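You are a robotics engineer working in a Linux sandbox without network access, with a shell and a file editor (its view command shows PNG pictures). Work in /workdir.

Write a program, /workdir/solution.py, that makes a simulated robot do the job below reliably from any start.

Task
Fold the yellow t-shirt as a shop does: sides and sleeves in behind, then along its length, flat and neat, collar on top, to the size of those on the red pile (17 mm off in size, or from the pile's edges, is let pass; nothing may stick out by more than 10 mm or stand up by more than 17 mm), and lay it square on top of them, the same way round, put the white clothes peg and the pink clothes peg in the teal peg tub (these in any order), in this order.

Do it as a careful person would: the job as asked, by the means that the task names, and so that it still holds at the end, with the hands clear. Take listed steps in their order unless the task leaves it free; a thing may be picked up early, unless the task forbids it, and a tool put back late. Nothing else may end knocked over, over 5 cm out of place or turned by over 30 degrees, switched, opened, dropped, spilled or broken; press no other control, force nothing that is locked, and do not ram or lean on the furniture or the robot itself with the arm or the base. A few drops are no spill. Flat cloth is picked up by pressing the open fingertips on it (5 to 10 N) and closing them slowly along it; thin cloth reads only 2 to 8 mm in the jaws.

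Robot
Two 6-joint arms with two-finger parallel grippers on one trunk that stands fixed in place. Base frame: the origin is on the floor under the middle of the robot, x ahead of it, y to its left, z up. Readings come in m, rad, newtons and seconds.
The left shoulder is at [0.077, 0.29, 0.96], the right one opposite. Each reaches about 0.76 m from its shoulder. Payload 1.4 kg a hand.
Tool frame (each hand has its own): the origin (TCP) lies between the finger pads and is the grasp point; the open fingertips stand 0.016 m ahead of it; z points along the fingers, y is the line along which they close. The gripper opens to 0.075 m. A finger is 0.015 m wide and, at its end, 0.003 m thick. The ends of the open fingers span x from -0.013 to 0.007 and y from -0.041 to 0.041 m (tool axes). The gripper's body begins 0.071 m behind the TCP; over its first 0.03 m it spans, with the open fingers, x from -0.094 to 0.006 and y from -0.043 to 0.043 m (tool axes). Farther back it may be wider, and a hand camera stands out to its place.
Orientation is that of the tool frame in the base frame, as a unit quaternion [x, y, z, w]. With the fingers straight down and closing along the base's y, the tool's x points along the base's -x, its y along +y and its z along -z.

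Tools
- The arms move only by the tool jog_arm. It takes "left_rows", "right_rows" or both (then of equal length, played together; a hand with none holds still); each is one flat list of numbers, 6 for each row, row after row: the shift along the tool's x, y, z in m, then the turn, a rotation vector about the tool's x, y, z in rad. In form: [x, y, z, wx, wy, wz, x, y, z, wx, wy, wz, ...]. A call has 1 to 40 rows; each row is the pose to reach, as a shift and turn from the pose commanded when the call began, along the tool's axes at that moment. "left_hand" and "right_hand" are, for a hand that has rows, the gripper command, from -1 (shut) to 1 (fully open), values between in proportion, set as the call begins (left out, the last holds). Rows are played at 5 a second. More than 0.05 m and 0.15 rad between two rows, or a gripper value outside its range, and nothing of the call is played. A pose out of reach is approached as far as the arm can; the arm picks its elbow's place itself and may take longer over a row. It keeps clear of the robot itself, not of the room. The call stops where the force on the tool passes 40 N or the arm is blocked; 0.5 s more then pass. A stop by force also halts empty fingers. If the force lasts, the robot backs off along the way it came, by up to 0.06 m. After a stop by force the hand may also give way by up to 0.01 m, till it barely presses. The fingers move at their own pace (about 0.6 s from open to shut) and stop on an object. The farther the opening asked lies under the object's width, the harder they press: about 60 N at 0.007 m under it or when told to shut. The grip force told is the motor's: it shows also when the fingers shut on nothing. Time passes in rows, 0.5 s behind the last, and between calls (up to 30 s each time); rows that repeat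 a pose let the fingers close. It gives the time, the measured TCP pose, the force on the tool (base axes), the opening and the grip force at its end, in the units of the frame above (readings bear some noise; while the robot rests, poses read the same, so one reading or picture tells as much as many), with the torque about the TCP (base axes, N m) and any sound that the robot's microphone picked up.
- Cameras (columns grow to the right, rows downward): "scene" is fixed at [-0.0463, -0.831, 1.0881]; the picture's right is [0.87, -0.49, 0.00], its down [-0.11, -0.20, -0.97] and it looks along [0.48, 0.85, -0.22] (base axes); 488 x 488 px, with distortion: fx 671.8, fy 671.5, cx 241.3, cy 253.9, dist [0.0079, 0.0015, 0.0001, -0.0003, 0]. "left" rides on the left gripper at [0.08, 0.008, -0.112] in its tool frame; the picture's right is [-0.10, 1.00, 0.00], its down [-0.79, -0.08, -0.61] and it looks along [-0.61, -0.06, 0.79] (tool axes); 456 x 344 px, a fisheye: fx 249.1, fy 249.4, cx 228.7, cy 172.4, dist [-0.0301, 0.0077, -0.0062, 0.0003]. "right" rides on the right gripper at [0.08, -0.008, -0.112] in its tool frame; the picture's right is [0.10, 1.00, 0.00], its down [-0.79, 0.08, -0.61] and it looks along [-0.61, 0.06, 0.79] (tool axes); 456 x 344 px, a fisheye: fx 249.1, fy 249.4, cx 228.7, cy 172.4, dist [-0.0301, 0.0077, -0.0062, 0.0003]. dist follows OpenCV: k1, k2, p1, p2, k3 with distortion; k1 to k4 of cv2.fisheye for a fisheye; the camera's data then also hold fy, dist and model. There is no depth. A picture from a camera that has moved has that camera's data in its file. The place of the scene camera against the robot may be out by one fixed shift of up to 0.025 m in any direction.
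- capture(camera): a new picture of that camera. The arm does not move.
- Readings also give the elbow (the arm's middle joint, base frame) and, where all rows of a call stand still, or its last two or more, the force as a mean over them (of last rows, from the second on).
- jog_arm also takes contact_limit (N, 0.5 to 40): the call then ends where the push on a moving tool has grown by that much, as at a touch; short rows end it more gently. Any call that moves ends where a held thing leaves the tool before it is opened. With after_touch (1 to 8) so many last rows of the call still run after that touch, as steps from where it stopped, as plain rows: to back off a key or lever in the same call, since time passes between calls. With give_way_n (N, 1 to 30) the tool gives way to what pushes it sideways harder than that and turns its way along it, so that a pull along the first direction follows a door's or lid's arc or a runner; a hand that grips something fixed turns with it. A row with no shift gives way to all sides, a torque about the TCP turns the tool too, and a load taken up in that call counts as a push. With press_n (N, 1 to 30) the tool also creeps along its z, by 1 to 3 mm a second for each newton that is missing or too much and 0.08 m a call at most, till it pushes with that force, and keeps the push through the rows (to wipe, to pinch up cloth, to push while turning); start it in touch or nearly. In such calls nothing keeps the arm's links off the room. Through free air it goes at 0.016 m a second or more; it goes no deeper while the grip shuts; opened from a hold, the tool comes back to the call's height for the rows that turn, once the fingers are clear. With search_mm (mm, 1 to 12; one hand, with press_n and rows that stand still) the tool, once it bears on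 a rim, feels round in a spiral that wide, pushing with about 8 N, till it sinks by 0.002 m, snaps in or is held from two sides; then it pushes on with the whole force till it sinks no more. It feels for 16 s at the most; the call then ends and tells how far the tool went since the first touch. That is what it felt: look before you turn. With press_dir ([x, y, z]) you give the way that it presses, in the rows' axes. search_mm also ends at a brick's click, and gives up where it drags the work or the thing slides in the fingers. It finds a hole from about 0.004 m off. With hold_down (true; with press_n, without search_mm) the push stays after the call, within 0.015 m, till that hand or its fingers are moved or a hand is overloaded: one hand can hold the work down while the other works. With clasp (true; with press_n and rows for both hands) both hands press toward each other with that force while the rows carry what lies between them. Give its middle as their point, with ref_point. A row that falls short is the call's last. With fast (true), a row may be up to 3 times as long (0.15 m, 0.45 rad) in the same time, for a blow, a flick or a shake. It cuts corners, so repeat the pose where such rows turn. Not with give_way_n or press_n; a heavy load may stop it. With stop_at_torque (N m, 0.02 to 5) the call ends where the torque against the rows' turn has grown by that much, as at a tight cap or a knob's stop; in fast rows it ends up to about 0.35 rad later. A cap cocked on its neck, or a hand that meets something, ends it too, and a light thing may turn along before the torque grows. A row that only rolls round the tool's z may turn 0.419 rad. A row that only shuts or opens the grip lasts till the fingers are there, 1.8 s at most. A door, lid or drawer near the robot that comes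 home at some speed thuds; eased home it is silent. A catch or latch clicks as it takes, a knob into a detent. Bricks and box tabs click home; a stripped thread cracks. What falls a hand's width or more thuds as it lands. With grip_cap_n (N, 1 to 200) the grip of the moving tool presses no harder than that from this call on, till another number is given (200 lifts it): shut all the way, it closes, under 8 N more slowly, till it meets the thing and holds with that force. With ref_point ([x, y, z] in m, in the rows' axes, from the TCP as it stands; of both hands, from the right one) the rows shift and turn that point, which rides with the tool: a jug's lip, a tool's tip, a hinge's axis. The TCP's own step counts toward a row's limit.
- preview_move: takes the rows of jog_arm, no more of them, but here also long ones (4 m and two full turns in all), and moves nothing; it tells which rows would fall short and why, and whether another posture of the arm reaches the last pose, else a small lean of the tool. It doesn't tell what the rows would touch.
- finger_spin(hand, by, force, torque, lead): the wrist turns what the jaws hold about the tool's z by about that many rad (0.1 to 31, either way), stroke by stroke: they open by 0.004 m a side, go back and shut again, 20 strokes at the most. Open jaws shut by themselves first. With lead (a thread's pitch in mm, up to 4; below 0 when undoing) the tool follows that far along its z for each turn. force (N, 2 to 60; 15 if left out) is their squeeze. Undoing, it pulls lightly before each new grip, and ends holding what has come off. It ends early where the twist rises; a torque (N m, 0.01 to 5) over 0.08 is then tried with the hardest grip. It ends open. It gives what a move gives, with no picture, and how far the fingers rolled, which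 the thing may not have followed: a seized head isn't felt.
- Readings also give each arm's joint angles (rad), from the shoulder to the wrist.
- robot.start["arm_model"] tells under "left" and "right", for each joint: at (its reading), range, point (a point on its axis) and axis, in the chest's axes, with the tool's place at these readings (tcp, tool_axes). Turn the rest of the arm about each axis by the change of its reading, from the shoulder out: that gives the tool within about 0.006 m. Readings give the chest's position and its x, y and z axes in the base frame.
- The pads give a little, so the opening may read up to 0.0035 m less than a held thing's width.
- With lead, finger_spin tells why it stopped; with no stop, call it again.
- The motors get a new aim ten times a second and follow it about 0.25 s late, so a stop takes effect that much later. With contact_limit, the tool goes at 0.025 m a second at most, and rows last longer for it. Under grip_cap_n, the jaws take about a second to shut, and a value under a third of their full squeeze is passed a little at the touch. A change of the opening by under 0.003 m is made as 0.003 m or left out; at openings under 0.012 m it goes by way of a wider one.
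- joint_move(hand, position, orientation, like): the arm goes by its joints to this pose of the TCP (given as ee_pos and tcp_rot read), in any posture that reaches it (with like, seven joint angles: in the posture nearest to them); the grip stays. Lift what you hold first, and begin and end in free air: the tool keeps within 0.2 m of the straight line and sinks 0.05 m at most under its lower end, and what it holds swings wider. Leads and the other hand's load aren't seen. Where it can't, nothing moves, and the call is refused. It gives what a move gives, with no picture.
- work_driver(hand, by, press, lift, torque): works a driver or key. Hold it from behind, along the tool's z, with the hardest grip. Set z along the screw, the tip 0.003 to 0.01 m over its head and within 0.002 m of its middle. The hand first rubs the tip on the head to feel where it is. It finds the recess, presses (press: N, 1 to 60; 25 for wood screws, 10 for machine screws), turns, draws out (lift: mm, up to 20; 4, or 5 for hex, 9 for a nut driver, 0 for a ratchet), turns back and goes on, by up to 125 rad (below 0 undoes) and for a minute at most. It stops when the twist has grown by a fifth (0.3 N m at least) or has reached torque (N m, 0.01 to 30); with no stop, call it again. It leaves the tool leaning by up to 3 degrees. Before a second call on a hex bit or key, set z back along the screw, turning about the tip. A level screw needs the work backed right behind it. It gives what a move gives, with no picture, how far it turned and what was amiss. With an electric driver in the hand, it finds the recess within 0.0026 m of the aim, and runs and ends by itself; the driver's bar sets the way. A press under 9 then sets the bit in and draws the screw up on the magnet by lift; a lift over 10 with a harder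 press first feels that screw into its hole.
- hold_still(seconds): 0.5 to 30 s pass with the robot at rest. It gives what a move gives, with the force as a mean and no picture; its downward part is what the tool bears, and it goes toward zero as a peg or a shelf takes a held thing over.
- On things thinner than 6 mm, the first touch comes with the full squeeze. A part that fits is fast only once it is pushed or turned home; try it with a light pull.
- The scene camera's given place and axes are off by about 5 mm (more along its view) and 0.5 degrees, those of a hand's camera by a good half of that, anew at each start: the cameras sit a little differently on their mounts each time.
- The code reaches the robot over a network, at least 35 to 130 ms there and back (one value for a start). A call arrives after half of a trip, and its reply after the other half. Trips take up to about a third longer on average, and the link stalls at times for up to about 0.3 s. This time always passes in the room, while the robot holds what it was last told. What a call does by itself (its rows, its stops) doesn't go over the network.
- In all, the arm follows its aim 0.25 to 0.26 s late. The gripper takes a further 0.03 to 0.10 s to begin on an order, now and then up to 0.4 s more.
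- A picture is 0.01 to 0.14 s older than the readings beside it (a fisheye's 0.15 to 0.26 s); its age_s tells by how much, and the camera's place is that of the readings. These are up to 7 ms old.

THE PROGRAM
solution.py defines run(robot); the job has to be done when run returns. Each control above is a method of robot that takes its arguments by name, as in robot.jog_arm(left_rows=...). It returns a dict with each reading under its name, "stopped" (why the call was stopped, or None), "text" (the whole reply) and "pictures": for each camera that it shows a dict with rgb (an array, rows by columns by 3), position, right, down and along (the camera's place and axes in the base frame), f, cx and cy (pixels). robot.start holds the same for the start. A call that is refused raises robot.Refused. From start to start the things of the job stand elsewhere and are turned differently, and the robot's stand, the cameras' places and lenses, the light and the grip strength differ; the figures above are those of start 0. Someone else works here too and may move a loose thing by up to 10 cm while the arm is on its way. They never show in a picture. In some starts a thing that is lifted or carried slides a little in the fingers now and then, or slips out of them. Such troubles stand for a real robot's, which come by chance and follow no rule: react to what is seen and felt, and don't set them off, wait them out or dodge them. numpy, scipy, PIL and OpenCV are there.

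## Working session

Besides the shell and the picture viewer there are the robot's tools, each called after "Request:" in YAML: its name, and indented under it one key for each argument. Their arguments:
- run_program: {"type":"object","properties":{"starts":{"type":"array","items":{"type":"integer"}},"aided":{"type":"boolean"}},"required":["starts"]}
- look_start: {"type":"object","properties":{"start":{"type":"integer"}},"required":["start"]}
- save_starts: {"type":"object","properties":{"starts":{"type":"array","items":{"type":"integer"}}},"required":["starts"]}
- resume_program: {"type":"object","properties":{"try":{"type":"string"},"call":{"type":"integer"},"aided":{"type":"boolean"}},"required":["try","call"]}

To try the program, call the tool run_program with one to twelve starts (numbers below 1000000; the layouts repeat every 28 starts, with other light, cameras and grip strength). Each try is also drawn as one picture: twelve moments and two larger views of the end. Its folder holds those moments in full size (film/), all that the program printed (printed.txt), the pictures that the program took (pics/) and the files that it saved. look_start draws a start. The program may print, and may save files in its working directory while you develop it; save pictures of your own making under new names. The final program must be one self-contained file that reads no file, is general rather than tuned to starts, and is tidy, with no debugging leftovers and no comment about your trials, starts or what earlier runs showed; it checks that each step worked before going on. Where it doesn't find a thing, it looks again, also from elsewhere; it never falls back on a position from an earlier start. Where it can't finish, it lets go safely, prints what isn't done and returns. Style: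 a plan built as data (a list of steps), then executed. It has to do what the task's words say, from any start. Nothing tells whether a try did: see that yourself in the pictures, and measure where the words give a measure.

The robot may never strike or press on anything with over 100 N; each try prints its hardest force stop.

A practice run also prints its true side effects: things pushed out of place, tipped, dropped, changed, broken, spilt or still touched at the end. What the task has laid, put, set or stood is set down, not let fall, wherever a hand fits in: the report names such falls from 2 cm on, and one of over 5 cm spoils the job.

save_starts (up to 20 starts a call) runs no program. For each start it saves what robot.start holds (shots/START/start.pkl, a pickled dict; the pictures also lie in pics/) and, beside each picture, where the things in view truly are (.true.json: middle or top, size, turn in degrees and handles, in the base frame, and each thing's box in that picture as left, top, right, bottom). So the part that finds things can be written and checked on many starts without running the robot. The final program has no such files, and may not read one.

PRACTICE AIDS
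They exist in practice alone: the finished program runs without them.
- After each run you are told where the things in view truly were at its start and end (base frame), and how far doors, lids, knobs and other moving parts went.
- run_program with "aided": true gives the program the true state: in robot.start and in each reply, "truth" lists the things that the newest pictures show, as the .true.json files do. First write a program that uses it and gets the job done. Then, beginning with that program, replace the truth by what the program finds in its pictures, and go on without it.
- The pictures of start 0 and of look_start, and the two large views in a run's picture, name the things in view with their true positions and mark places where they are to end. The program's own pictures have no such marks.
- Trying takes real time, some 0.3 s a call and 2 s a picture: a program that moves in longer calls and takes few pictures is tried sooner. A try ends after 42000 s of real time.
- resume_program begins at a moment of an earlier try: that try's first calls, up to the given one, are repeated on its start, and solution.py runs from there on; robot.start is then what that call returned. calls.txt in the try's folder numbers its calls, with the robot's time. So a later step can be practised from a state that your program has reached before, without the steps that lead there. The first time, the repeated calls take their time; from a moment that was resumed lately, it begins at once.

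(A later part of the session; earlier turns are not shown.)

```bash
cd /workdir; cat src/h_hands.py src/i_sight.py src/j_spread.py
```

```text
# ---------------------------------------------------------------- taking hold and letting go

HOLDS_CLOTH = 0.0008
PINCH = Grasp(0.044, 7.0, HOLDS_CLOTH, 0.018, scoop=0.022, dip=0.03, berth=0.028)


def worry(margin, scale=0.02):
    """A cost that is 1 with no margin left and fades as the margin grows."""
    return np.logaddexp(0, -margin / scale)**2 / np.log(2)**2


def station(place, height, closing, twist, lean=0.0, tilt=0.8):
    return (*place, height, closing, twist, lean, tilt)


def ways_through(stations, step):
    """Ways through stations (x, y, height, closing, twist, lean, tilt); all hands pass their n-th station together."""
    stations = {arm: np.array(rows, float) for arm, rows in stations.items()}
    lengths = np.max([norm(np.diff(rows * [1, 1, 1, 0.06, 0, 0.08, 0], axis=0)) for rows in stations.values()], 0)
    along = np.r_[0, np.cumsum((lengths + 1e-6) / step)]
    marks = np.linspace(0, along[-1], int(np.ceil(along[-1])) + 1)
    ways = {}
    for arm, rows in stations.items():
        x, y, height, closing, twist, lean, tilt = (np.interp(marks, along, column) for column in rows.T)
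        ways[arm] = Way(np.c_[x, y, TABLE + height], closing, twist, lean, tilt)
    return ways


class Hands:
    """Pinches, carries and lets go."""

    def __init__(self, rig, scene):
        self.rig, self.scene = rig, scene

    def plan(self, options, grasp=PINCH, but=None):
        """The course for the first of these sets of ways that the arms can follow, or None."""
        self.rig.rest(*self.rig.arms)
        for ways in options:
            course = Course(ways, self.scene.blocks(but), grasp)
            if course.sound and self.rig.allows(course.tracks):
                return course
        return None

    def take(self, course):
        """Sets the open fingertips down, presses and shuts them; True if each hand then holds enough."""
        rig, arms, grasp = self.rig, course.arms, course.grasp
        self.scene.shirt_views = []
        slide = np.linspace(TOUCH_ROW, OPEN_ROW, 1 + round(grasp.slide / 0.008))
        descent = np.r_[TRANSIT_ROWS + 1:OPEN_ROW, TOUCH_ROW, slide]
        pushes = grasp.force * np.r_[np.zeros(len(HOVER_HEIGHTS)), 0.4, np.ones(len(slide))]
        press = 0.0 if grasp.slide else grasp.force
        if (rig.play(course.part(np.r_[:TRANSIT_ROWS + 1]), dict.fromkeys(arms, grasp.opening))
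                and rig.play(course.part(descent), push=pushes)
                and rig.play(course.part([OPEN_ROW + 0.5]), dict.fromkeys(arms, grasp.opening / 2), press)
                and rig.play(course.part([HOLD_ROW] * 2), dict.fromkeys(arms, 0.0), press)
                and min(arm.width for arm in arms) >= grasp.least):
            for arm in arms:
                arm.holding = True
            return True
        self.let_go(arms, grasp.opening, grasp.slide)
        return False

    def advance(self, course, row):
        """Plays the course forward or backward to this row; False if the robot broke off."""
        rows = np.linspace(course.row, row, abs(row - course.row) + 1).round().astype(int)
        arrived = len(rows) == 1 or self.rig.play(course.part(rows[1:]))
        off = sum(norm(track - arm.read) for arm, track in course.part(rows).items())
        course.row = row if arrived else rows[off.argmin()]
        return arrived

    def follow(self, course, row=-1):
        """Goes on along the course as long as all hands hold; True if they still do at this row."""
        for _ in range(3):
            arrived = self.advance(course, row % course.length)
            if min(arm.width for arm in course.arms) < HOLDS_CLOTH:
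                break
            if arrived:
                return True
        return False

    def set_down(self, course):
        """Takes whatever is still held to the end of the course, and lets go there."""
        any(self.advance(course, course.length - 1) for _ in range(3))
        self.let_go(course.arms, course.grasp.release, course.grasp.slide)

    def let_go(self, arms, opening, slide=0.0):
        """Opens the fingers and draws them out, level by `slide`, along themselves, up and apart, till they are empty."""
        for _ in range(3):
            ways = {}
            for arm in arms:
                arm.holding, (p, tool) = False, arm.aimed_pose()
                level = p - np.outer(np.r_[0, 0, 0.015:slide:0.015], unit(tool[:, 2] * [1, 1, 0]))
                away = level[-1] - np.outer([0.006, 0.02, 0.04, 0.05, 0.05], tool[:, 2]) * (0.4 if slide else 1.0)
                away += np.c_[np.zeros(5), np.multiply([0, 0, 0, 0.02, 0.06], arm.sign * (len(arms) - 1)),
                              [0, 0.002, 0.015, 0.05, 0.07]]
                ways[arm] = Way.like(np.r_[level, away], tool, np.r_[[0.001] * len(level), 0.002, 0.003, 0.005, 0.01, 0.015])
            self.rig.play(Course(ways, self.scene.blocks(*PEGS)).tracks, dict.fromkeys(arms, opening))
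            for arm in arms:
                if not arm.in_step:
                    self.rig.recover(arm)
            self.rig.grip(dict.fromkeys(arms, 0.0), 2)
            arms, opening, slide = [arm for arm in arms if arm.width > HOLDS_CLOTH], 0.05, 0.0
            if not arms:
                return


# ---------------------------------------------------------------- seeing the shirt

FLANKS = {side: SLOPES[side] + SLEEVES[side] + SIDES[side] for side in (1, -1)}
CORNERS = {side: SIDES[side] + HEMS[side] for side in (1, -1)}
RIGHT_ANGLE = Line([(-0.15, 0.0), (0.0, 0.0), (0.0, 0.15)])
OPEN_SHOULDER = COLLAR + SLOPES[-1]
OPEN_HALF = COLLAR + FLANKS[-1] + HEMS[-1]
WHOLE_SHIRT = BODY + SLEEVES[1] + SLEEVES[-1]
PINCH_DEPTH = 0.027


class Grip:
    """Where the inner finger stands on the cloth, the direction in which the outer one closes, and its leeway."""

    def __init__(self, place, closing, twist):
        self.place, self.closing, self.twist = place, closing, twist

    def suited_to(self, arm):
        """The grip crossing the rim as obliquely as this arm needs to reach it."""
        swivel = min(np.linspace(-0.9, 0.9, 13), key=lambda turn: abs(turn) - 40 * min(
            arm.spare_pinch(self.place, self.closing + turn, self.twist) + 0.01, 0))
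        inward = PINCH_DEPTH * heading(self.closing)
        return Grip(self.place + (np.cos(swivel) - 1) * inward + np.sin(swivel) / 2 * left_of(inward),
                    self.closing + swivel, self.twist)


class Sight:
    """The shirt from above: its outline, where the print on its chest shows, and what is `seen` at all."""

    def __init__(self, outline, colours, seen):
        self.outline, self.seen = outline, seen
        inside = ndimage.binary_erosion(outline.mask, iterations=4)
        self.print = outline.grid.all_places()[ndimage.binary_opening(colours.print & inside)]

    def face_up(self, frame):
        return (norm(self.print - frame(0.0, 0.283)) < 0.08).sum() * self.outline.grid.cell**2 > 1.5e-4

    def pose(self):
        """The frame in which the flat shirt explains most of the outline."""
        patterns = (BODY, *FLANKS.values(), CORNERS[1] + CORNERS[-1])
        frames = [frame for pattern in patterns for frame in self.outline.find(pattern, 5)]
        return max(frames, key=lambda frame: self.shows(WHOLE_SHIRT, frame))

    def shows(self, pattern, frame):
        return self.outline.agreement(pattern, frame, 0.008)

    def edge_grip(self, index, twist, depth=PINCH_DEPTH):
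        """A grip across the rim at one of its points."""
        points = self.outline.points
        along = points[(index + 7) % len(points)] - points[index - 7]
        inward = left_of(unit(along))
        return Grip(points[index] + depth * inward, angle_of(inward), twist)

    def grip_near(self, place, twist):
        return self.edge_grip(norm(self.outline.points - place).argmin(), twist)

    def hem_grip(self, frame, side):
        """A grip at this corner of the hem; None if the rim has no corner thereabouts."""
        points = frame.local(self.outline.points) * [side, 1]
        off = norm(points - (HALF_BODY, 0.0))
        index = np.where(off < 0.16, points @ (0.7, -1.0), -np.inf).argmax()
        return self.edge_grip(index, 0.8) if off[index] < 0.12 else None

    def open_side(self):
        """The frames that go with the hem's corner and with the shoulder on the side x < 0; None unless both show."""
        yokes = [self.outline.refine(OPEN_SHOULDER, frame, 0.008)
                 for pattern in (OPEN_SHOULDER + SLEEVES[-1], OPEN_HALF) for frame in self.outline.find(pattern, 5)]
        yoke = max(yokes, key=lambda frame: self.shows(OPEN_SHOULDER, frame) + 2 * self.shows(WHOLE_SHIRT, frame))
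        for hem in self.outline.find(CORNERS[-1], 16):
            if (min(self.shows(CORNERS[-1], hem), self.shows(OPEN_SHOULDER, yoke)) > 0.72
                    and abs(wrap(hem.turn - yoke.turn)) < 0.6 and norm(hem(-0.11, 0.25) - yoke(-0.11, 0.25)) < 0.05):
                return hem, yoke
        return None

    def line_grips(self, frames, lines):
        """Grips at the hem and at the shoulder of the open side, so far from the shirt's middle."""
        for frame, line, sign in zip(frames, lines, (1, -1)):
            points = frame.local(self.outline.points)
            edge = (sign * points[abs(points[:, 0] + line) < 0.003, 1]).min()
            yield Grip(frame(-line, sign * (edge + PINCH_DEPTH)), frame.turn + sign * np.pi / 2, 0.3)

    def is_hem_corner(self, place):
        return any(self.shows(RIGHT_ANGLE, frame) > 0.88 and norm(frame.origin - place) < 0.06
                   for frame in self.outline.find(RIGHT_ANGLE))

    def shows_shoulder(self, frame, side):
        return norm(self.outline.points - frame(side * 0.13, 0.398)).min() < 0.035

    def grip_far_from(self, place):
        return self.edge_grip(norm(self.outline.points - place).argmax(), 0.7, 0.03)


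class Eyes:
    """Looks for the shirt where it is expected, and farther afield till all of it is seen; views serve till a grasp."""

    def __init__(self, rig, scene):
        self.rig, self.scene = rig, scene

    def sight(self, views, centre, height):
        grid = Grid(centre, 0.45, 0.0015)
        image, seen = top_view(views, grid, height)
        colours, on_table = Colours(image), self.scene.on_table(grid.all_places())
        mask = ndimage.binary_opening((colours.shirt | colours.print) & seen & on_table, iterations=2)
        return Sight(Outline(mask, grid), colours, seen) if mask.sum() * grid.cell**2 > 0.004 else None

    def look(self, height=0.005):
        centre, views = self.scene.shirt.mean(0), self.scene.shirt_views
        places = np.vstack([centre + (self.scene.shirt[k::1 + k] - centre) * share
                            for k, share in enumerate((1.0, 0.75, 0.5, 0.25))])
        for turn in range(5):
            size = norm(places - places.mean(0)).max()
            if turn or not views:
                views += self.rig.look_at(self.rig.by_distance(places.mean(0))[0], places, 1 + min(int(size / 0.11), 3))
            sight = self.sight(views, centre, height)
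            if sight is None:
                places = self.scene.spots(0.07, [0.0]).origin
                continue
            outline, grid = sight.outline, sight.outline.grid
            whole = np.r_[outline.points, grid.all_places()[::10, ::10][outline.mask[::10, ::10] > 0]]
            cut = whole[~grid.sample(ndimage.binary_erosion(sight.seen, iterations=5), whole)]
            if not len(cut):
                self.scene.shirt = outline.widened(0.03)[::10]
                return sight
            places, centre = disc(cut[len(cut) // 2], 0.1), outline.centre
        raise Trouble("the yellow shirt is not to be seen")


# ---------------------------------------------------------------- spreading the shirt

ALONG, OVERRUN, MOST_LAYS = np.pi / 2, 0.035, 24


class Lay:
    """A way to hang the shirt up and draw it out over the table, along the x of a frame.

    In that frame, `held` tells what each hand holds and `cloth` what the shirt covers in the end. The steps that follow
    need `pinches` (hand, place, closing, twist), `reaches` (hand, place) and `room` (places). The hands end at `height`.
    """

    def __init__(self, held, cloth, height, pinches, reaches=(), room=()):
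        self.hands = {side: np.subtract(place, (OVERRUN, 0.0)) for side, place in held.items()}
        self.pinches, self.reaches, self.room, self.touchdown = pinches, reaches, room, np.subtract(min(cloth), (0.08, 0.0))
        self.height, self.rim = height, Line(cloth + cloth[:1], 0.045)
        self.cloth = np.r_[cloth, self.rim.points, [np.mean(cloth, 0)]]
        self.depth = np.mean([place[0] for place in held.values()]) - min(cloth)[0]
        self.travel = np.array([self.depth + 0.05, 0.0])

    def frames(self, scene, arms):
        """The best places on the table for it, best first. Where room is short, the cloth may touch the pile."""
        spots, pile = scene.spots(0.0125, np.arange(0, 2 * np.pi, 0.08)), scene.things["pile"]
        cost = np.zeros(len(spots.turn))
        for place in self.cloth:
            cost = np.maximum(cost, worry(scene.room(spots(place), "pile") - 0.025, 0.008))
            spots, cost = spots[cost < 12], cost[cost < 12]
        cost += 5 * np.sqrt(worry(np.min([pile.gap(spots(place)) for place in self.cloth], 0) - 0.02, 0.008))
        cost += np.minimum(worry(scene.room(spots(self.touchdown))), 10)
        cost += worry(np.min([scene.things["tub"].gap(spots(place)) for place in (*self.cloth, self.touchdown)], 0) - 0.06)
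        cost += sum(worry(scene.room(spots(place)), 0.01) for place in self.room)
        for side, place in self.reaches:
            cost += worry(arms[side].spare_reach(spots(place), 0.03) - 0.03, 0.04) + worry(TRUNK[0].gap(spots(place)) - 0.08)
        for side, end in self.hands.items():
            cost += worry(arms[side].spare_reach(spots(end), 0.0) - 0.03, 0.01) + worry(scene.gap(spots(end)) - 0.05, 0.012)
            cost += worry(arms[side].spare_reach(spots(end - self.travel), self.depth) - 0.02)
            wrist = spots(end) + 0.12 * unit(arms[side].base[:2] - spots(end))
            cost += worry(scene.gap(wrist)) * np.clip((arms[side].distance(spots(end)) - 0.55) / 0.2, 0, 1)
            for place in (spots(end), spots(end - self.travel)):
                cost += worry(TRUNK[0].gap(place) - 0.07) + worry(scene.things["others"].gap(place) - 0.06)
        for side, place, closing, twist in self.pinches:
            cost += worry(arms[side].spare_pinch(spots(place), spots.turn + closing, twist) - 0.01, 0.012)
            cost += worry(scene.gap(spots(place)) - 0.045, 0.012)
        if len(self.hands) == 2:
            gap = spots(self.hands["left"]) - spots(self.hands["right"])
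            cost += worry(gap[:, 1] - 0.1)
        for _ in range(5 if len(cost) else 0):
            frame = spots[cost.argmin()]
            cost[(norm(spots.origin - frame.origin) < 0.03) & (abs(wrap(spots.turn - frame.turn)) < 0.13)] = np.inf
            yield frame

    def ways(self, grips, frame, level):
        taken = np.array([grip.place for grip in grips.values()])
        ends = np.array([frame(self.hands[arm.side]) for arm in grips])
        starts = ends - self.travel @ frame.axes
        for i, arm in enumerate(grips):
            starts += arm.within_reach(starts[i], self.depth + 0.03) - starts[i]
        turn = wrap(angle_of(ends[0] - ends[-1]) - angle_of(taken[0] - taken[-1]))
        twist, stations = 0.4 if len(grips) == 2 else 9.0, {}
        for (arm, grip), start, end in zip(grips.items(), starts, ends):
            offsets = grip.place - taken.mean(0), rot_z(-turn)[:2, :2] @ (start - starts.mean(0))
            rows = [station(grip.place, level + height, grip.closing, grip.twist) for height in (-0.003, 0.05)]
            for share, height in ((0.25, 0.65 * self.depth), (0.6, self.depth + 0.03), (1.0, self.depth + 0.03)):
                place = (1 - share) * taken.mean(0) + share * starts.mean(0)
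                place += rot_z(share * turn)[:2, :2] @ ((1 - share) * offsets[0] + share * offsets[1])
                rows.append(station(place, height, grip.closing + share * turn, twist))
            stations[arm] = rows + [station(place, height, grip.closing + turn, twist) for place, height in
                                    ((start + 0.04 * frame.across, self.depth - 0.025), (end - 0.11 * frame.across, 0.065),
                                     (end - 0.04 * frame.across, 0.016 + self.height), (end, self.height))]
        return ways_through(stations, np.array([25, 48, 48, 48, 35, 40, 22, 11]) / 1000)


def one_hand_lay(side, toward="right"):
    cloth = [(0.0, 0.0), (-0.15, 0.04), (-0.3, 0.08), (-0.45, 0.08), (-0.51, 0.0), (-0.45, -0.08), (-0.3, -0.08),
             (-0.15, -0.04)]
    other = "left" if toward == "right" else "right"
    return Lay({side: (0.02, 0.0)}, cloth, 0.015,
               [(toward, (-0.02, 0.0), 0.0, 1.0)] + [(other, (-0.47, y), 0.0, 0.7) for y in (-0.06, 0.06)])


def heap_lay(side):
    cloth = [(0.05, -0.1), (0.05, 0.1), (-0.3, 0.13), (-0.3, -0.13)]
    return Lay({side: (0.02, 0.0)}, cloth, 0.015, [("left", (-0.3, 0.0), 0.0, 1.0)])


def diagonal_lay(span):
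    cloth = [(0.0, 0.0), (-0.13, 0.02), (-0.22, 0.07), (-0.28, 0.15), (-0.3, 0.25), (-0.295, 0.38), (0.0, span)]
    return Lay({"right": (0.02, 0.0), "left": (0.02, span)}, cloth, 0.035,
               [("right", (-0.28, 0.23), 0.0, 0.7), ("right", (-0.14, 0.03), 1.0, 0.7), ("left", (0.0, span), 0.0, 2.0),
                ("left", (-0.29, 0.37), 0.0, 2.0)])


def hem_lay(span):
    cloth = [(0.0, HALF_BODY), (-0.31, 0.2), (-0.43, 0.07), (-0.43, -0.07), (-0.31, -0.2), (0.0, -HALF_BODY)]
    return Lay({"right": (0.02, span / 2), "left": (0.02, -span / 2)}, cloth, 0.012,
               [("right", (-0.37, 0.13), 0.0, 0.4), ("left", (-0.02, 0.14), 0.8, 0.8)])


def side_lay(shoulder, hem, edge, *needs):
    cloth = [(edge, 0.4), (0.05, 0.437), (-0.125, 0.437), (-0.24, 0.311), (-0.159, 0.0), (edge, 0.0)]
    return Lay({"right": shoulder, "left": hem}, cloth, 0.012, *needs)


FOLD_LINE, HEM_FLAP = 0.114, 0.037
BEFORE_FOLDING = [("right", (-FOLD_LINE, 0.39), ALONG, 0.4), ("left", (HEM_FLAP - HALF_BODY, 0.02), ALONG, 0.4)]


def folding_lay(span):
    return side_lay((0.112, span + 0.016), (0.102, 0.016), 0.095,
                    [("left", (-0.226, 0.313), 0.6, 0.5), ("left", (-0.147, 0.014), 0.0, 0.9),
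                     ("right", (0.08, 0.4), 0.9, 0.4)], [("right", (0.08, y)) for y in (0.14, 0.62)],
                    [(0.11, 0.42), *((-0.11, y) for y in (0.1, 0.2, 0.3, 0.4)), (-0.16, 0.48)])


def taut(hem, shoulder):
    """How far apart the hands keep these grips so that the cloth between them hangs smooth."""
    return max(norm(shoulder.place - hem.place), 0.35) + 0.02


class Spreader:
    """Hangs the shirt up and lays it out, again and again, till it lies flat and face up."""

    def __init__(self, rig, scene, hands, eyes):
        self.rig, self.scene, self.hands, self.eyes = rig, scene, hands, eyes
        self.done, self.missed, self.laid, self.strip = [None], [], None, None

    def hang(self, grips, lay):
        """Does one lay; False if the arms cannot reach, or have missed the cloth there twice."""
        spot = np.mean([grip.place for grip in grips.values()], 0)
        if sum(norm(spot - missed) < 0.025 for missed in self.missed) > 1:
            return False
        grips = {arm: grip.suited_to(arm) for arm, grip in grips.items()}
        level = self.scene.level([grip.place - out * heading(grip.closing) for grip in grips.values()
                                  for out in (0.0, PINCH.opening)])
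        if level is None or min(arm.spare_pinch(grip.place, 0.0, 2.0) for arm, grip in grips.items()) < -0.05:
            return False
        for frame in lay.frames(self.scene, {arm.side: arm for arm in self.rig.arms}):
            course = self.hands.plan([lay.ways(grips, frame, level)])
            if course:
                if not self.hands.take(course):
                    self.missed.append(spot)
                    raise Miss("the fingers did not get hold of the shirt")
                self.laid, self.missed = frame if self.hands.follow(course) else None, []
                self.hands.set_down(course)
                self.scene.shirt = frame(lay.rim.widened(0.04))
                return True
        return False

    def side_move(self, hem, shoulder):
        lay = side_lay((0.125, taut(hem, shoulder) + 0.016), (0.13, 0.016), 0.145, BEFORE_FOLDING)
        return "side", {self.rig.right: shoulder, self.rig.left: hem}, lay

    def side_moves(self, sight, frame, hems):
        """Ways to take a side by its hem and its shoulder. Taking the side x < 0 turns the shirt over."""
        last, open_side = self.done[-1], sight.open_side()
        sides = (-1,) if last == "side" else (1, -1) if sight.face_up(frame) else (-1, 1)
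        if open_side and sides[0] == -1:
            yield self.side_move(*sight.line_grips(open_side, (0.122, 0.122)))
        for (x, y), side in itertools.product(((0.13, 0.398), (0.165, 0.378), (0.105, 0.41)), sides):
            if hems[side] and (sight.shows_shoulder(frame, side) or last == "hem"):
                yield self.side_move(hems[side], sight.grip_near(frame(side * x, y), 0.4))
        if self.strip:
            yield self.side_move(sight.grip_near(self.strip(-0.13, -0.04), 0.8), sight.grip_near(self.strip(-0.085, 0.42), 0.4))

    def middle_moves(self, sight):
        for arm, share in itertools.product(self.rig.by_distance(sight.outline.centre), (0.0, 0.4, 0.65, 0.8, 0.95)):
            place = (1 - share) * sight.outline.centre + share * sight.grip_near(arm.base[:2], 0.0).place
            closing = arm.bearing(place) + ALONG
            yield "middle", {arm: Grip(place + PINCH.scoop * heading(closing), closing, 0.6)}, heap_lay(arm.side)

    def moves(self, sight):
        """What could be done after the last lays, the most promising first: its name, the grips and the lay."""
        if self.scene.things["pile"].gap(sight.outline.centre) < 0:
            yield from self.middle_moves(sight)
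        (left, right), last, frame = self.rig.arms, self.done[-1], sight.pose()
        known = sight.outline.area > 0.078 and sight.shows(WHOLE_SHIRT, frame) > 0.3
        hems = {side: sight.hem_grip(frame, side) if known else None for side in (1, -1)}
        if last != "twist" and not set(self.done[-6:]) <= {"side", "fold"}:
            yield from self.side_moves(sight, frame, hems)
        if all(hems.values()) and last != "hem" and sight.shows(CORNERS[1] + CORNERS[-1], frame) > 0.55:
            corners = sorted(hems.values(), key=lambda grip: grip.place @ (0.5, 1.0))
            yield "hem", dict(zip((right, left), corners)), hem_lay(norm(corners[0].place - corners[1].place) + 0.01)
        lowest = sight.grip_far_from(sight.outline.centre if self.laid is None else
                                     self.laid.origin if last in ("end", "middle") else self.laid(2.0, 0.2))
        ends = sorted([lowest, sight.grip_far_from(lowest.place)], key=lambda grip: grip.place[1])
        span = norm(ends[0].place - ends[1].place)
        if last == "end" and span > 0.37:
            yield "ends", {right: ends[0], left: ends[1]}, diagonal_lay(span + 0.02)
        hem_first = sight.is_hem_corner(lowest.place) != (self.done.count("ends") % 4 == 3)
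        for arm in self.rig.arms:
            yield "end", {arm: lowest}, one_hand_lay(arm.side, "left" if hem_first else "right")
        for arm in self.rig.arms:
            yield "end", {arm: sight.grip_near(arm.base[:2] + (0.35, 0.0), 1.0)}, one_hand_lay(arm.side)
        yield from self.middle_moves(sight)

    def spread(self):
        for _ in range(MOST_LAYS):
            sight = self.eyes.look()
            open_side = self.done[-1] == "side" and sight.open_side()
            if open_side and sight.face_up(open_side[1]):
                self.done.append("fold")
                return
            try:
                self.done.append(next(name for name, grips, lay in self.moves(sight) if self.hang(grips, lay)))
            except StopIteration:
                raise Trouble("the shirt is out of reach") from None
            except Miss:
                continue
            self.strip = None
        raise Trouble("the shirt could not be spread out")
```

```bash
cd /workdir; cat src/k_fold.py src/l_stack.py src/m_pegs.py src/y_plan.py
```

```text
# ---------------------------------------------------------------- folding

STRIP_WIDTH, HEM_WIDTH = 0.176, 0.156
LANDING, DRIFT = {1: 0.31, -1: 0.297}, 0.013
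HEM_ARC = [(0, 0, -0.003), (0.03, 0, 0.015), (0.3, 0, 0.035), (0.7, 0, 0.035), (1, 0, 0.015)]
SLEEVE_ARC = [(0, 0, -0.003), (0.03, 0, 0.02), (0.2, 0, 0.08), (0.5, -0.01, 0.1), (0.82, -0.02, 0.06), (1, 0.015, 0.026)]
CORNER_PINCH = Grasp(0.052, 7.0, 0.0014, 0.028, scoop=0.026, berth=0.024)
STRIP_AREA = list(itertools.product(np.linspace(-0.14, 0.13, 6), np.linspace(-0.03, 0.47, 10)))


class Strip:
    """The shirt with its sides `folded` in: its frame, at the middle of the hem, and its width along its length."""

    def __init__(self, outline, frame, folded):
        for _ in range(2):
            x, y = frame.local(outline.points).T
            facing = (outline.normals @ frame.axes.T)[:, 0] * (abs(y - 0.2) < 0.18)
            slant, middle = np.mean([np.polyfit(y[side * facing > 0.7], x[side * facing > 0.7] - side * STRIP_WIDTH / 2, 1)
                                     for side in folded], 0)
            frame = Frame(frame(middle, np.median(y[(abs(x - middle) < 0.07) & (y < 0.2)])), frame.turn - slant)
        self.frame, self.points = frame, frame.local(outline.points)
        x, y = self.points.T
        self.length = y.max()
        self.sides = np.array([[pick(x[abs(y - share * self.length) < 0.015]) for pick in (min, max)]
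                               for share in np.linspace(0.08, 0.85, 6)])
        self.widths = np.diff(self.sides)[:, 0]
        self.collar = frame.local(outline.find(COLLAR)[0](HALF_COLLAR[-1]))

    def farthest(self, *outward):
        return self.points[(self.points @ outward).argmax()]


class Folder:
    """Folds the spread shirt."""

    def __init__(self, rig, scene, hands, eyes, spreader):
        self.rig, self.scene, self.hands, self.eyes, self.spreader = rig, scene, hands, eyes, spreader
        self.frame = self.packet = None

    def take(self, options, grasp):
        """Takes hold of the cloth for the first of the ways that can be followed."""
        course = self.hands.plan(options, grasp)
        if course is None:
            raise Trouble("the shirt is out of reach")
        if not self.hands.take(course):
            raise Miss("the fingers did not get hold of the shirt")
        return course

    def move(self, options, grasp=PINCH):
        course = self.take(options, grasp)
        held = self.hands.follow(course)
        self.hands.set_down(course)
        if not held:
            raise Trouble("the shirt slipped out of the fingers")
        return course

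    def strip(self, *folded):
        strip = Strip(self.eyes.look(0.008).outline, self.frame, folded)
        self.frame = self.spreader.strip = strip.frame
        return strip

    def give_up_twisted(self):
        self.spreader.done.append("twist")
        raise Trouble("the shirt lies twisted")

    def fold_first_side(self):
        """Hangs the shirt by the line of the fold and lays it face down, the side on top."""
        sight = self.eyes.look()
        open_side = sight.open_side()
        grips = open_side and dict(zip(self.rig.arms, sight.line_grips(open_side, (HALF_BODY - HEM_FLAP, FOLD_LINE))))
        if grips and norm(grips[self.rig.left].place - grips[self.rig.right].place) < 0.335:
            self.give_up_twisted()
        if not grips or not self.spreader.hang(grips, folding_lay(taut(*grips.values()))):
            raise Trouble("the line of the first fold is out of reach")
        sight = self.eyes.look()
        self.frame = sight.outline.find(OPEN_HALF)[0]
        if sight.shows(OPEN_HALF, self.frame) < 0.65 or sight.face_up(self.frame):
            self.give_up_twisted()
        strip = self.strip(1)
        askew = max(abs(strip.collar[0]), abs(strip.sides[:3] - (0.006 - HALF_BODY, STRIP_WIDTH / 2)).max())
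        if askew > 0.02 or strip.farthest(-1.0, 0.1)[0] > -0.21:
            raise Trouble("the first side is not folded neatly")

    def turn_in(self, held, width, closing, arc):
        """Turns the held point over the second fold; the `arc` lists shares of the way, shifts toward the collar, heights."""
        frame, way = self.frame, STRIP_WIDTH - 2 * width - 2 * held[0]
        stations = [station(frame(held + (way * share, shift)), height, frame.turn + closing * (1 - 2 * share), 0.3,
                            -share, 0.8 - 0.65 * share) for share, shift, height in arc]
        self.move(ways_through({arm: stations}, 0.02) for arm in self.rig.arms)

    def fold_second_side(self):
        self.turn_in(self.strip(1).farthest(-1.0, -1.0) + (0.024, 0.012), HEM_WIDTH, 0.0, HEM_ARC)

    def fold_second_sleeve(self):
        self.turn_in(self.strip(1).farthest(-1.0, 0.1) + (0.027, 0.0), STRIP_WIDTH, 0.6, SLEEVE_ARC)
        self.scene.shirt = self.frame(STRIP_AREA)
        if abs(self.strip(-1, 1).widths - STRIP_WIDTH).max() > 0.028:
            raise Trouble("the second side is not folded neatly")

    @staticmethod
    def collar_ways(strip, near, far, tow):
        frame, stations = strip.frame, {}
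        for arm, side in zip((far, near), (-1, 1)):
            x, top = strip.farthest(0.85 * side, 0.5) + 0.03 * heading(-ALONG - 0.7 * side)
            end = tow + LANDING[side] - top
            arc = ((top, -0.003, 1, 0, 0.8), (top + 0.015, 0.02, 1, 0, 0.8), (top + tow - 0.01, 0.07, 1, 0, 0.8),
                   (top + tow - 0.04, 0.09, 0.6, 0, 0.8), (tow + 0.235, 0.09, -0.4, -0.3, 0.8),
                   (end + 0.07, 0.07, -1, -0.7, 0.5), (end, 0.024, -1, -1.0, 0.25))
            stations[arm] = [station(frame(x + DRIFT * max(-askew, 0), y), height, frame.turn - ALONG - 0.7 * side * askew,
                                     0.25, lean, tilt) for y, height, askew, lean, tilt in arc]
        return ways_through(stations, np.array([20, 22, 20, 25, 25, 18]) / 1000)

    def fold_length(self):
        """Draws the strip straight by its shoulders and turns them over onto the hem."""
        strip, frame = self.strip(-1, 1), self.frame
        options = (self.collar_ways(strip, near, near.partner, tow) for near in self.rig.arms[::-1]
                   for tow in np.arange(0.11, 0.38, 0.02) if near.spare_reach(frame(0.08, tow - 0.04), 0.03) > 0.03)
        course = self.move(options, CORNER_PINCH)
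        self.spreader.strip = None
        shoulders = np.mean([way.places[-1, :2] for way in course.ways], 0)
        self.measure(Frame(shoulders + 0.06 * frame.up, frame.turn + np.pi), 0.0)

    def measure(self, expected, height):
        self.scene.shirt = disc(expected.origin, 0.19)
        self.packet = Packet(self.eyes.look(height + 0.015).outline, expected.turn)
        if abs(self.packet.size - FOLDED).max() > 0.025:
            raise Trouble("the folded shirt is not of the pile's size")
        return self.packet


# ---------------------------------------------------------------- onto the pile

WEDGE = Grasp(0.072, 1.5, 0.004, 0.05, slide=0.078)
WEDGE_HEIGHT, WEDGE_LEAN, WEDGE_INSET, HAULED_INSET = 0.036, 1.35, (-0.028, 0.052), (-0.021, 0.043)
TRAIL, TRAIL_LENGTH, TWIST_GAIN, RELEASE_DRAG = -0.8, 0.2, 6.0, (0.0035, -0.0045)
BOARDING, BOARDING_LENGTH, BOARDING_LIFT = np.array([-0.093, 0.1, 0.5]), 0.24, 0.04
SQUARE = np.array([(-0.5, -0.5), (0.5, -0.5), (0.5, 0.5), (-0.5, 0.5)])
FREE_CORNER = Line([(-0.094, 0.04), (-0.094, -0.113), (0.0, -0.113)])
FREE_RIM = FREE_CORNER + Line([(0.094, 0.04), (0.094, 0.089), *np.subtract(HALF_COLLAR + mirrored(HALF_COLLAR), (0.0, 0.324)),
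                               (-0.094, 0.089), (-0.094, 0.04)])


def held_at(place, hold, turn):
    """The frame with this turn whose point `hold` lies at this place."""
    return Frame(Frame(place, turn)(-hold), turn)


class Haul:
    """The way on which the packet, held at `hold` and trailing behind it like a cart, comes to lie square on the pile.

    It boards the pile corner over corner, for an edge that met the pile broadside would push it. The fingers point
    `entry` to the left of the packet's width, and at first by `twist` more.
    """

    def __init__(self, scene, arm, frame, hold, entry, twist=0.0):
        self.scene, self.arm, self.hold, self.entry, self.twist = scene, arm, hold, entry, twist
        self.start = Frame(frame(hold), frame.turn)
        self.distance = norm(scene.pile(hold) - frame(hold)) + 0.001
        limits = np.array([1.5, 0.6, 0.6] + [1.35] * 5)
        tries = [least_squares(self.faults, [self.distance * (1 + swerve / 2), 0, 0, swerve, 0, 0, 0, 0], x_scale=[0.1, 0.3, 0.3] + [1] * 5,
                               bounds=(np.r_[0, -limits[1:]], limits), max_nfev=40) for swerve in (0.0, 1.0)]
        best = min(tries, key=lambda result: result.cost)
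        self.cost, self.length, (self.places, self.turns, self.pointings) = best.cost, best.x[0], self.trace(best.x)

    def trace(self, controls):
        """From its length, the hand's twists and the steering: the hold's places, the packet's turns, the hand's turns."""
        shares = np.linspace(0, 1, 25)
        steps = controls[0] * np.diff(shares, prepend=0)
        twists = np.interp(shares, (0, 0.2, 0.5, 0.75, 1), (self.twist, *controls[[1, 1, 2]], controls[2] / 3))
        twists = self.twist + (twists - self.twist) * min(self.distance / 0.08, 1)
        steering = np.interp(shares, np.linspace(0, 1, 5), controls[3:])
        turns = self.start.turn + np.cumsum(steps * (np.sin(steering) / TRAIL_LENGTH + TWIST_GAIN * twists))
        places = self.start.origin + np.cumsum((steps * heading(turns + TRAIL + steering)).T, 0)
        return places, turns, turns + self.entry + twists

    def faults(self, controls):
        pile, block = self.scene.pile, self.scene.things["pile"]
        places, turns, pointings = self.trace(controls)
        corners = np.array([Frame(places, turns)(corner - self.hold) for corner in SQUARE * FOLDED])
        room = self.scene.room(corners.reshape(-1, 2), "pile").reshape(4, -1)
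        early = np.minimum(block.gap(corners) - 0.01, 0).min(0) * np.clip(block.gap(places) / 0.03, 0, 1)
        poses = np.c_[pile.local(places), wrap(turns - pile.turn)]
        boarding = [np.interp(controls[0] - BOARDING_LENGTH, np.linspace(0, controls[0], len(poses)), v) for v in poses.T]
        return np.r_[(corners[:, -1] - pile(SQUARE * FOLDED - RELEASE_DRAG)).ravel() / 0.006,
                     (boarding - BOARDING) / [0.025, 0.025, 0.08] * (self.distance > 0.2), early / 0.02,
                     controls / [0.3, 0.25, 0.2, 1.3, 1.2, 1.1, 1.0, 0.9], np.diff(controls[3:]) / 1.5,
                     np.maximum(self.arm.distance(places - 0.18 * heading(pointings).T) - 0.56, 0) / 0.015,
                     np.minimum(room - np.minimum(room[:, :1], 0.01), 0).min(0) / 0.03]

    def ways(self, short=0.0, lift=0.0):
        """The way of the hand, now up by `lift`, till `short` before its end. Held high, the packet drags less on the pile."""
        along = np.r_[0, np.cumsum(norm(np.diff(self.places, axis=0)))]
        gaps = np.minimum.accumulate(self.scene.things["pile"].gap(self.places))
        heights = np.interp(gaps, (0.05, 0.11), (1, 0)) * (PILE_HEIGHT + np.clip(2 * (along[-1] - along) - 0.03, 0, BOARDING_LIFT))
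        heights = np.r_[lift, np.minimum(heights, lift + along)[1:]]
        count = max((along <= along[-1] - short + 1e-6).sum(), 2)
        self.expected = held_at(self.places[count - 1], self.hold, self.turns[count - 1])
        return ways_through({self.arm: [station(place, WEDGE_HEIGHT + height, pointing, 0.1, WEDGE_LEAN, 0.1) for
                                        place, height, pointing in zip(self.places[:count], heights, self.pointings)]}, 0.015)


class Stacker:
    """Takes the right corner of the fold between level fingers and draws the packet over the table and onto the pile."""

    def __init__(self, rig, scene, hands, eyes, folder):
        self.rig, self.scene, self.hands, self.eyes, self.folder = rig, scene, hands, eyes, folder

    def watch(self, arm, hold, expected, lifted):
        """Where the held packet lies. While it is `lifted`, the free corner of its fold tells no more than its turn."""
        place = expected(hold)
        views = self.rig.look_at(arm.partner, expected(FREE_RIM.widened(0.02)[::5]), 1)
        sight = self.eyes.sight(views, expected.origin, PILE_HEIGHT + 0.009)
        if sight is None:
            return expected
        fits = [sight.outline.refine(FREE_CORNER, held_at(place, hold, expected.turn + by), 0.04, 0.008) for by in (0, -0.25, 0.25)]
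        frame = max(fits, key=lambda fit: sight.shows(FREE_CORNER, fit) - 5 * norm(fit(hold) - place))
        hold = (self.folder.packet.size + FOLDED) / 2 * SQUARE[1] + HAULED_INSET
        if sight.shows(FREE_CORNER, frame) < 0.3 or norm(frame(hold) - place) > 0.07:
            return held_at(place, hold, expected.turn)
        if lifted:
            return held_at(place, hold, expected.turn + 0.6 * np.clip(frame.turn - 0.05 - expected.turn, -0.35, 0.35))
        frame = sight.outline.refine(FREE_RIM, frame, 0.02, 0.018)
        return held_at(place, hold + np.clip(frame.local(place) - hold, -0.012, 0.012), frame.turn)

    def draw(self, arm, frame):
        """Goes in ever shorter legs, each planned anew from where the packet is seen to be."""
        entry = wrap(angle_of(arm.aimed_pose()[1][:, 2]) - frame.turn)
        for short in (0.085, 0.04, 0.022, 0.008, 0.0):
            place, tool = arm.aimed_pose()
            hold = frame.local(place[:2])
            haul = Haul(self.scene, arm, frame, hold, entry, wrap(angle_of(tool[:, 2]) - entry - frame.turn))
            if short and haul.length < short + 0.004:
                continue
            course = Course(haul.ways(short, place[2] - TABLE - WEDGE_HEIGHT), self.scene.blocks())
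            if course.fault > 12 or not self.hands.follow(course):
                raise Trouble("the folded shirt could not be drawn onto the pile")
            if short:
                frame = self.watch(arm, hold, haul.expected, short > 0.03)
                entry -= np.clip(frame.turn - haul.expected.turn, -0.2, 0.2) * (short > 0.03)

    def stack(self):
        self.scene.find_pile()
        packet = self.folder.measure(self.folder.packet.frame, 0.0)
        hold = packet.size * SQUARE[1] + WEDGE_INSET
        hauls = [Haul(self.scene, arm, packet.frame, hold, ALONG + askew)
                 for askew in (0.15, -0.1, -0.35) for arm in self.rig.arms]
        hauls.sort(key=lambda haul: haul.cost - 4 * haul.entry + 3 * haul.arm.sign)
        course = self.folder.take((haul.ways() for haul in hauls), WEDGE)
        arm = course.arms[0]
        try:
            self.draw(arm, packet.frame)
        finally:
            self.hands.let_go([arm], WEDGE.release, WEDGE.slide)
        self.check(self.folder.measure(self.scene.pile, PILE_HEIGHT))
        self.scene.things["pile"].top += 0.04

    def stoops(self):
        """Tracks that bring a hand's camera down to look level over the pile, each with its arm and its ease."""
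        for arm, facing, side in itertools.product(self.rig.arms, np.arange(-2.4, 2.4, 0.1), (-1, 1)):
            tool = tool_frame(facing, 1.1, side * ALONG)
            place = self.scene.pile.origin - 0.31 * heading(facing - 0.44 * side) - (tool @ arm.mount[0])[:2]
            track = np.array([arm.joints_for(above(place, height), tool) for height in (0.16, 0.12, 0.08, 0.045, 0.027)])
            balls = bodies(arm.base, track + arm.error[:6])[3]
            gap = min((block.gap(balls) - BALLS)[:, :10].min() for block in self.scene.blocks() + TRUNK)
            ease = min(gap / 0.03, (track - JOINT_LOW).min() / 0.1, (JOINT_HIGH - track).min() / 0.1)
            if ease > 1 and self.scene.on_table(place):
                yield arm, track, min(ease, 2) - abs(track[-1, 4])

    def profile(self, arm, track):
        self.rig.rest(*self.rig.arms)
        self.rig.swing({arm: track[0]}, {arm: 0.0}, floor=0.16)
        self.rig.play({arm: track}, settle=2)
        view = self.rig.snap(arm)
        if not self.rig.play({arm: track[::-1]}):
            self.rig.recover(arm)
        return view

    def check(self, packet):
        rim = self.scene.pile.local(packet.outline.points)
        if abs(np.r_[rim.max(0), -rim.min(0)] - np.tile(FOLDED / 2, 2)).max() > 0.017:
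            raise Trouble("the folded shirt does not lie square on the pile")


# ---------------------------------------------------------------- the pegs

PEG_GRASP = Grasp(0.045, 0.0, 0.006, 0.03)


class Pegs:
    """Moves the clothes pegs out of the shirt's way, and later into their tub."""

    def __init__(self, rig, scene, hands):
        self.rig, self.scene, self.hands = rig, scene, hands

    def ways(self, arm, peg, place, turn, height):
        """The way of a peg to this place, no higher than the things between require."""
        swing = arm.bearing(place) - arm.bearing(peg.centre)
        places = np.linspace(peg.centre, place, 12)
        closings = peg.turn + np.pi / 2 + np.linspace(0, swing + wrap(turn - peg.turn - swing, np.pi), len(places))
        heights = 0.025 + np.max([np.interp(block.gap(places), (0.045, 0.1), (block.top - TABLE, 0))
                                  for block in self.scene.blocks()], 0)
        stops = [(peg.centre, 0.0, closings[0], 0.06), *zip(places, heights, closings, np.linspace(0.3, 0.15, len(places))),
                 (place, height, closings[-1], 0.1)]
        return ways_through({arm: [station(*stop, tilt=0.4) for stop in stops]}, np.r_[0.02, [0.03] * 11, 0.013])

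    def shift(self, name, options, may_lower=lambda view: True):
        """Takes the peg along the first of the ways that can be followed; True if it was set down at its end."""
        hands = self.hands
        course = hands.plan(options, PEG_GRASP, name)
        if course is None:
            raise Trouble(f"the {name} is out of reach")
        if not hands.take(course):
            return False
        arm, places = course.arms[0], course.ways[0].places
        overhead = np.flatnonzero(norm(places[:, :2] - places[-1, :2]) < 0.001)[0]
        arrived = hands.follow(course, overhead) and may_lower(self.rig.snap(arm)) and hands.follow(course)
        if not arrived and arm.width > HOLDS_CLOTH:
            hands.advance(course, HOLD_ROW)
        self.scene.survey.places[name] = arm.pose()[0][:2]
        hands.let_go([arm], PEG_GRASP.release)
        return arrived

    def intrusion(self, places):
        """How far these places lie within the part of the table that the shirt needs."""
        along = left_of(heading(self.scene.survey.table[0]))
        return (places - self.scene.pile.origin) @ along

    def parking(self, name, peg):
        """Ways to free spots beside the pile or the tub."""
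        scene = self.scene
        spots = scene.spots(0.01, np.arange(0, np.pi, 0.2))
        spots = spots[(self.intrusion(spots.origin) < 0.2) & (scene.survey.margin(spots.origin) > 0.03)]
        rim = ((-0.04, 0), (0.04, 0), (0, -0.035), (0, 0.035), (0, 0), *itertools.product((-0.03, 0.03), (-0.015, 0.015)))
        room = np.min([scene.room(spots(x, y), name) for x, y in rim], 0)
        cost = worry(-self.intrusion(spots.origin), 0.04) + worry(room - 0.012, 0.008)
        for arm in self.rig.by_distance(scene.things["tub"].centre):
            reach = arm.spare_pinch(spots.origin, spots.turn + np.pi / 2, 0.0)
            costs = np.where((room > 0.004) & (reach > 0), cost + worry(reach - 0.02, 0.01), np.inf)
            for _ in range(4):
                if np.isfinite(costs).any():
                    spot = spots[costs.argmin()]
                    costs[(norm(spots.origin - spot.origin) < 0.03) & (abs(spots.turn - spot.turn) < 0.7)] = np.inf
                    yield self.ways(arm, peg, spot.origin, spot.turn, 0.002)

    def clear_away(self, name):
        """Lays the peg down where the shirt will not sweep over it."""
        moved = False
        for _ in range(5):
            peg = self.scene.locate(name)
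            if self.intrusion(peg.centre) < (0.1 if moved else 0.0):
                return
            moved = self.shift(name, self.parking(name, peg))
        raise Trouble(f"the {name} could not be moved aside")

    def contents(self, tub):
        """Where in the tub the pegs that it holds are seen."""
        grid = Grid(tub.centre, 0.07, 0.001)
        view = next(self.rig.look_round(self.rig.by_distance(tub.centre)[0], disc(tub.centre, 0.07), 1))
        colours, places = Colours(rectify(view, grid, 0.015)[0]), grid.all_places()
        found = {name: places[colours.in_tub[name] & (tub.gap(places) < -0.004)] for name in PEGS}
        return {name: seen.mean(0) for name, seen in found.items() if len(seen) > 150}

    def into_tub(self, peg, tub, contents):
        """Ways into the emptier half of the tub, the deepest first."""
        inside = Frame(tub.centre, tub.turn)
        half = inside(0.0, -np.copysign(0.01, sum(inside.local(place)[1] for place in contents.values())))
        for height in (0.01, 0.02, 0.035, 0.05):
            for arm in self.rig.by_distance(tub.centre):
                nearer = inside(np.clip(inside.local(arm.base[:2]), [-0.012, -0.008], [0.012, 0.008]))
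                for place in (half, nearer):
                    yield self.ways(arm, peg, place, tub.turn, height)

    def tub_is_below(self, view):
        tub = self.scene.things["tub"]
        around = on_plane(disc(tub.centre, 0.06), 0.03)
        at = np.clip(view.pixels(around[tub.gap(around[:, :2]) < 0]), 0, [455, 343]).astype(int)[:, ::-1]
        seen = clear_pixels(view.arm.side, False)[tuple(at.T)]
        return seen.sum() < 8 or Colours(view.image()).table[tuple(at[seen].T)].mean() < 0.3

    def put_in_tub(self, name):
        for _ in range(6):
            tub = self.scene.locate("tub")
            contents = self.contents(tub)
            if name in contents:
                del self.scene.things[name]
                return
            self.shift(name, self.into_tub(self.scene.locate(name), tub, contents), self.tub_is_below)
        raise Trouble(f"the {name} could not be put into the tub")


# ---------------------------------------------------------------- the plan

MOST_FRESH_STARTS, MOST_MISSES = 8, 2


class Step:
    """One step of the plan. If it fails and `again` names an earlier step, the plan goes on from there."""

    def __init__(self, name, action, *arguments, again=None):
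        self.name, self.action, self.arguments, self.again = name, action, arguments, again


def make_plan(rig):
    scene = Scene(rig)
    hands, eyes = Hands(rig, scene), Eyes(rig, scene)
    pegs = Pegs(rig, scene, hands)
    spreader = Spreader(rig, scene, hands, eyes)
    folder = Folder(rig, scene, hands, eyes, spreader)
    stacker = Stacker(rig, scene, hands, eyes, folder)
    spread = "spread the shirt"
    return [Step("find the things", scene.explore),
            *(Step(f"move the {peg} aside", pegs.clear_away, peg) for peg in PEGS),
            Step(spread, spreader.spread),
            Step("fold in the first side", folder.fold_first_side, again=spread),
            Step("fold in the second side", folder.fold_second_side, again=spread),
            Step("fold in the second sleeve", folder.fold_second_sleeve, again=spread),
            Step("fold it along its length", folder.fold_length, again=spread),
            Step("lay it on the pile", stacker.stack, again=spread),
            *(Step(f"put the {peg} in the tub", pegs.put_in_tub, peg) for peg in PEGS)]


def execute(plan):
    """Does the steps in their order; gives those that are not done."""
    names, index, fresh_starts, misses = [step.name for step in plan], 0, 0, 0
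    while index < len(plan):
        step = plan[index]
        try:
            step.action(*step.arguments)
            index, misses = index + 1, 0
        except Trouble as trouble:
            print(f"{step.name}: {trouble}")
            if isinstance(trouble, Miss) and misses < MOST_MISSES:
                misses += 1
            elif step.again and fresh_starts < MOST_FRESH_STARTS:
                index, fresh_starts, misses = names.index(step.again), fresh_starts + 1, 0
            else:
                break
    return names[index:]


def run(robot):
    rig = Rig(robot)
    left_undone = execute(make_plan(rig))
    for arm in rig.arms:
        rig.rest(arm)
    print("Not done: " + ", ".join(left_undone) if left_undone else "Done.")
```

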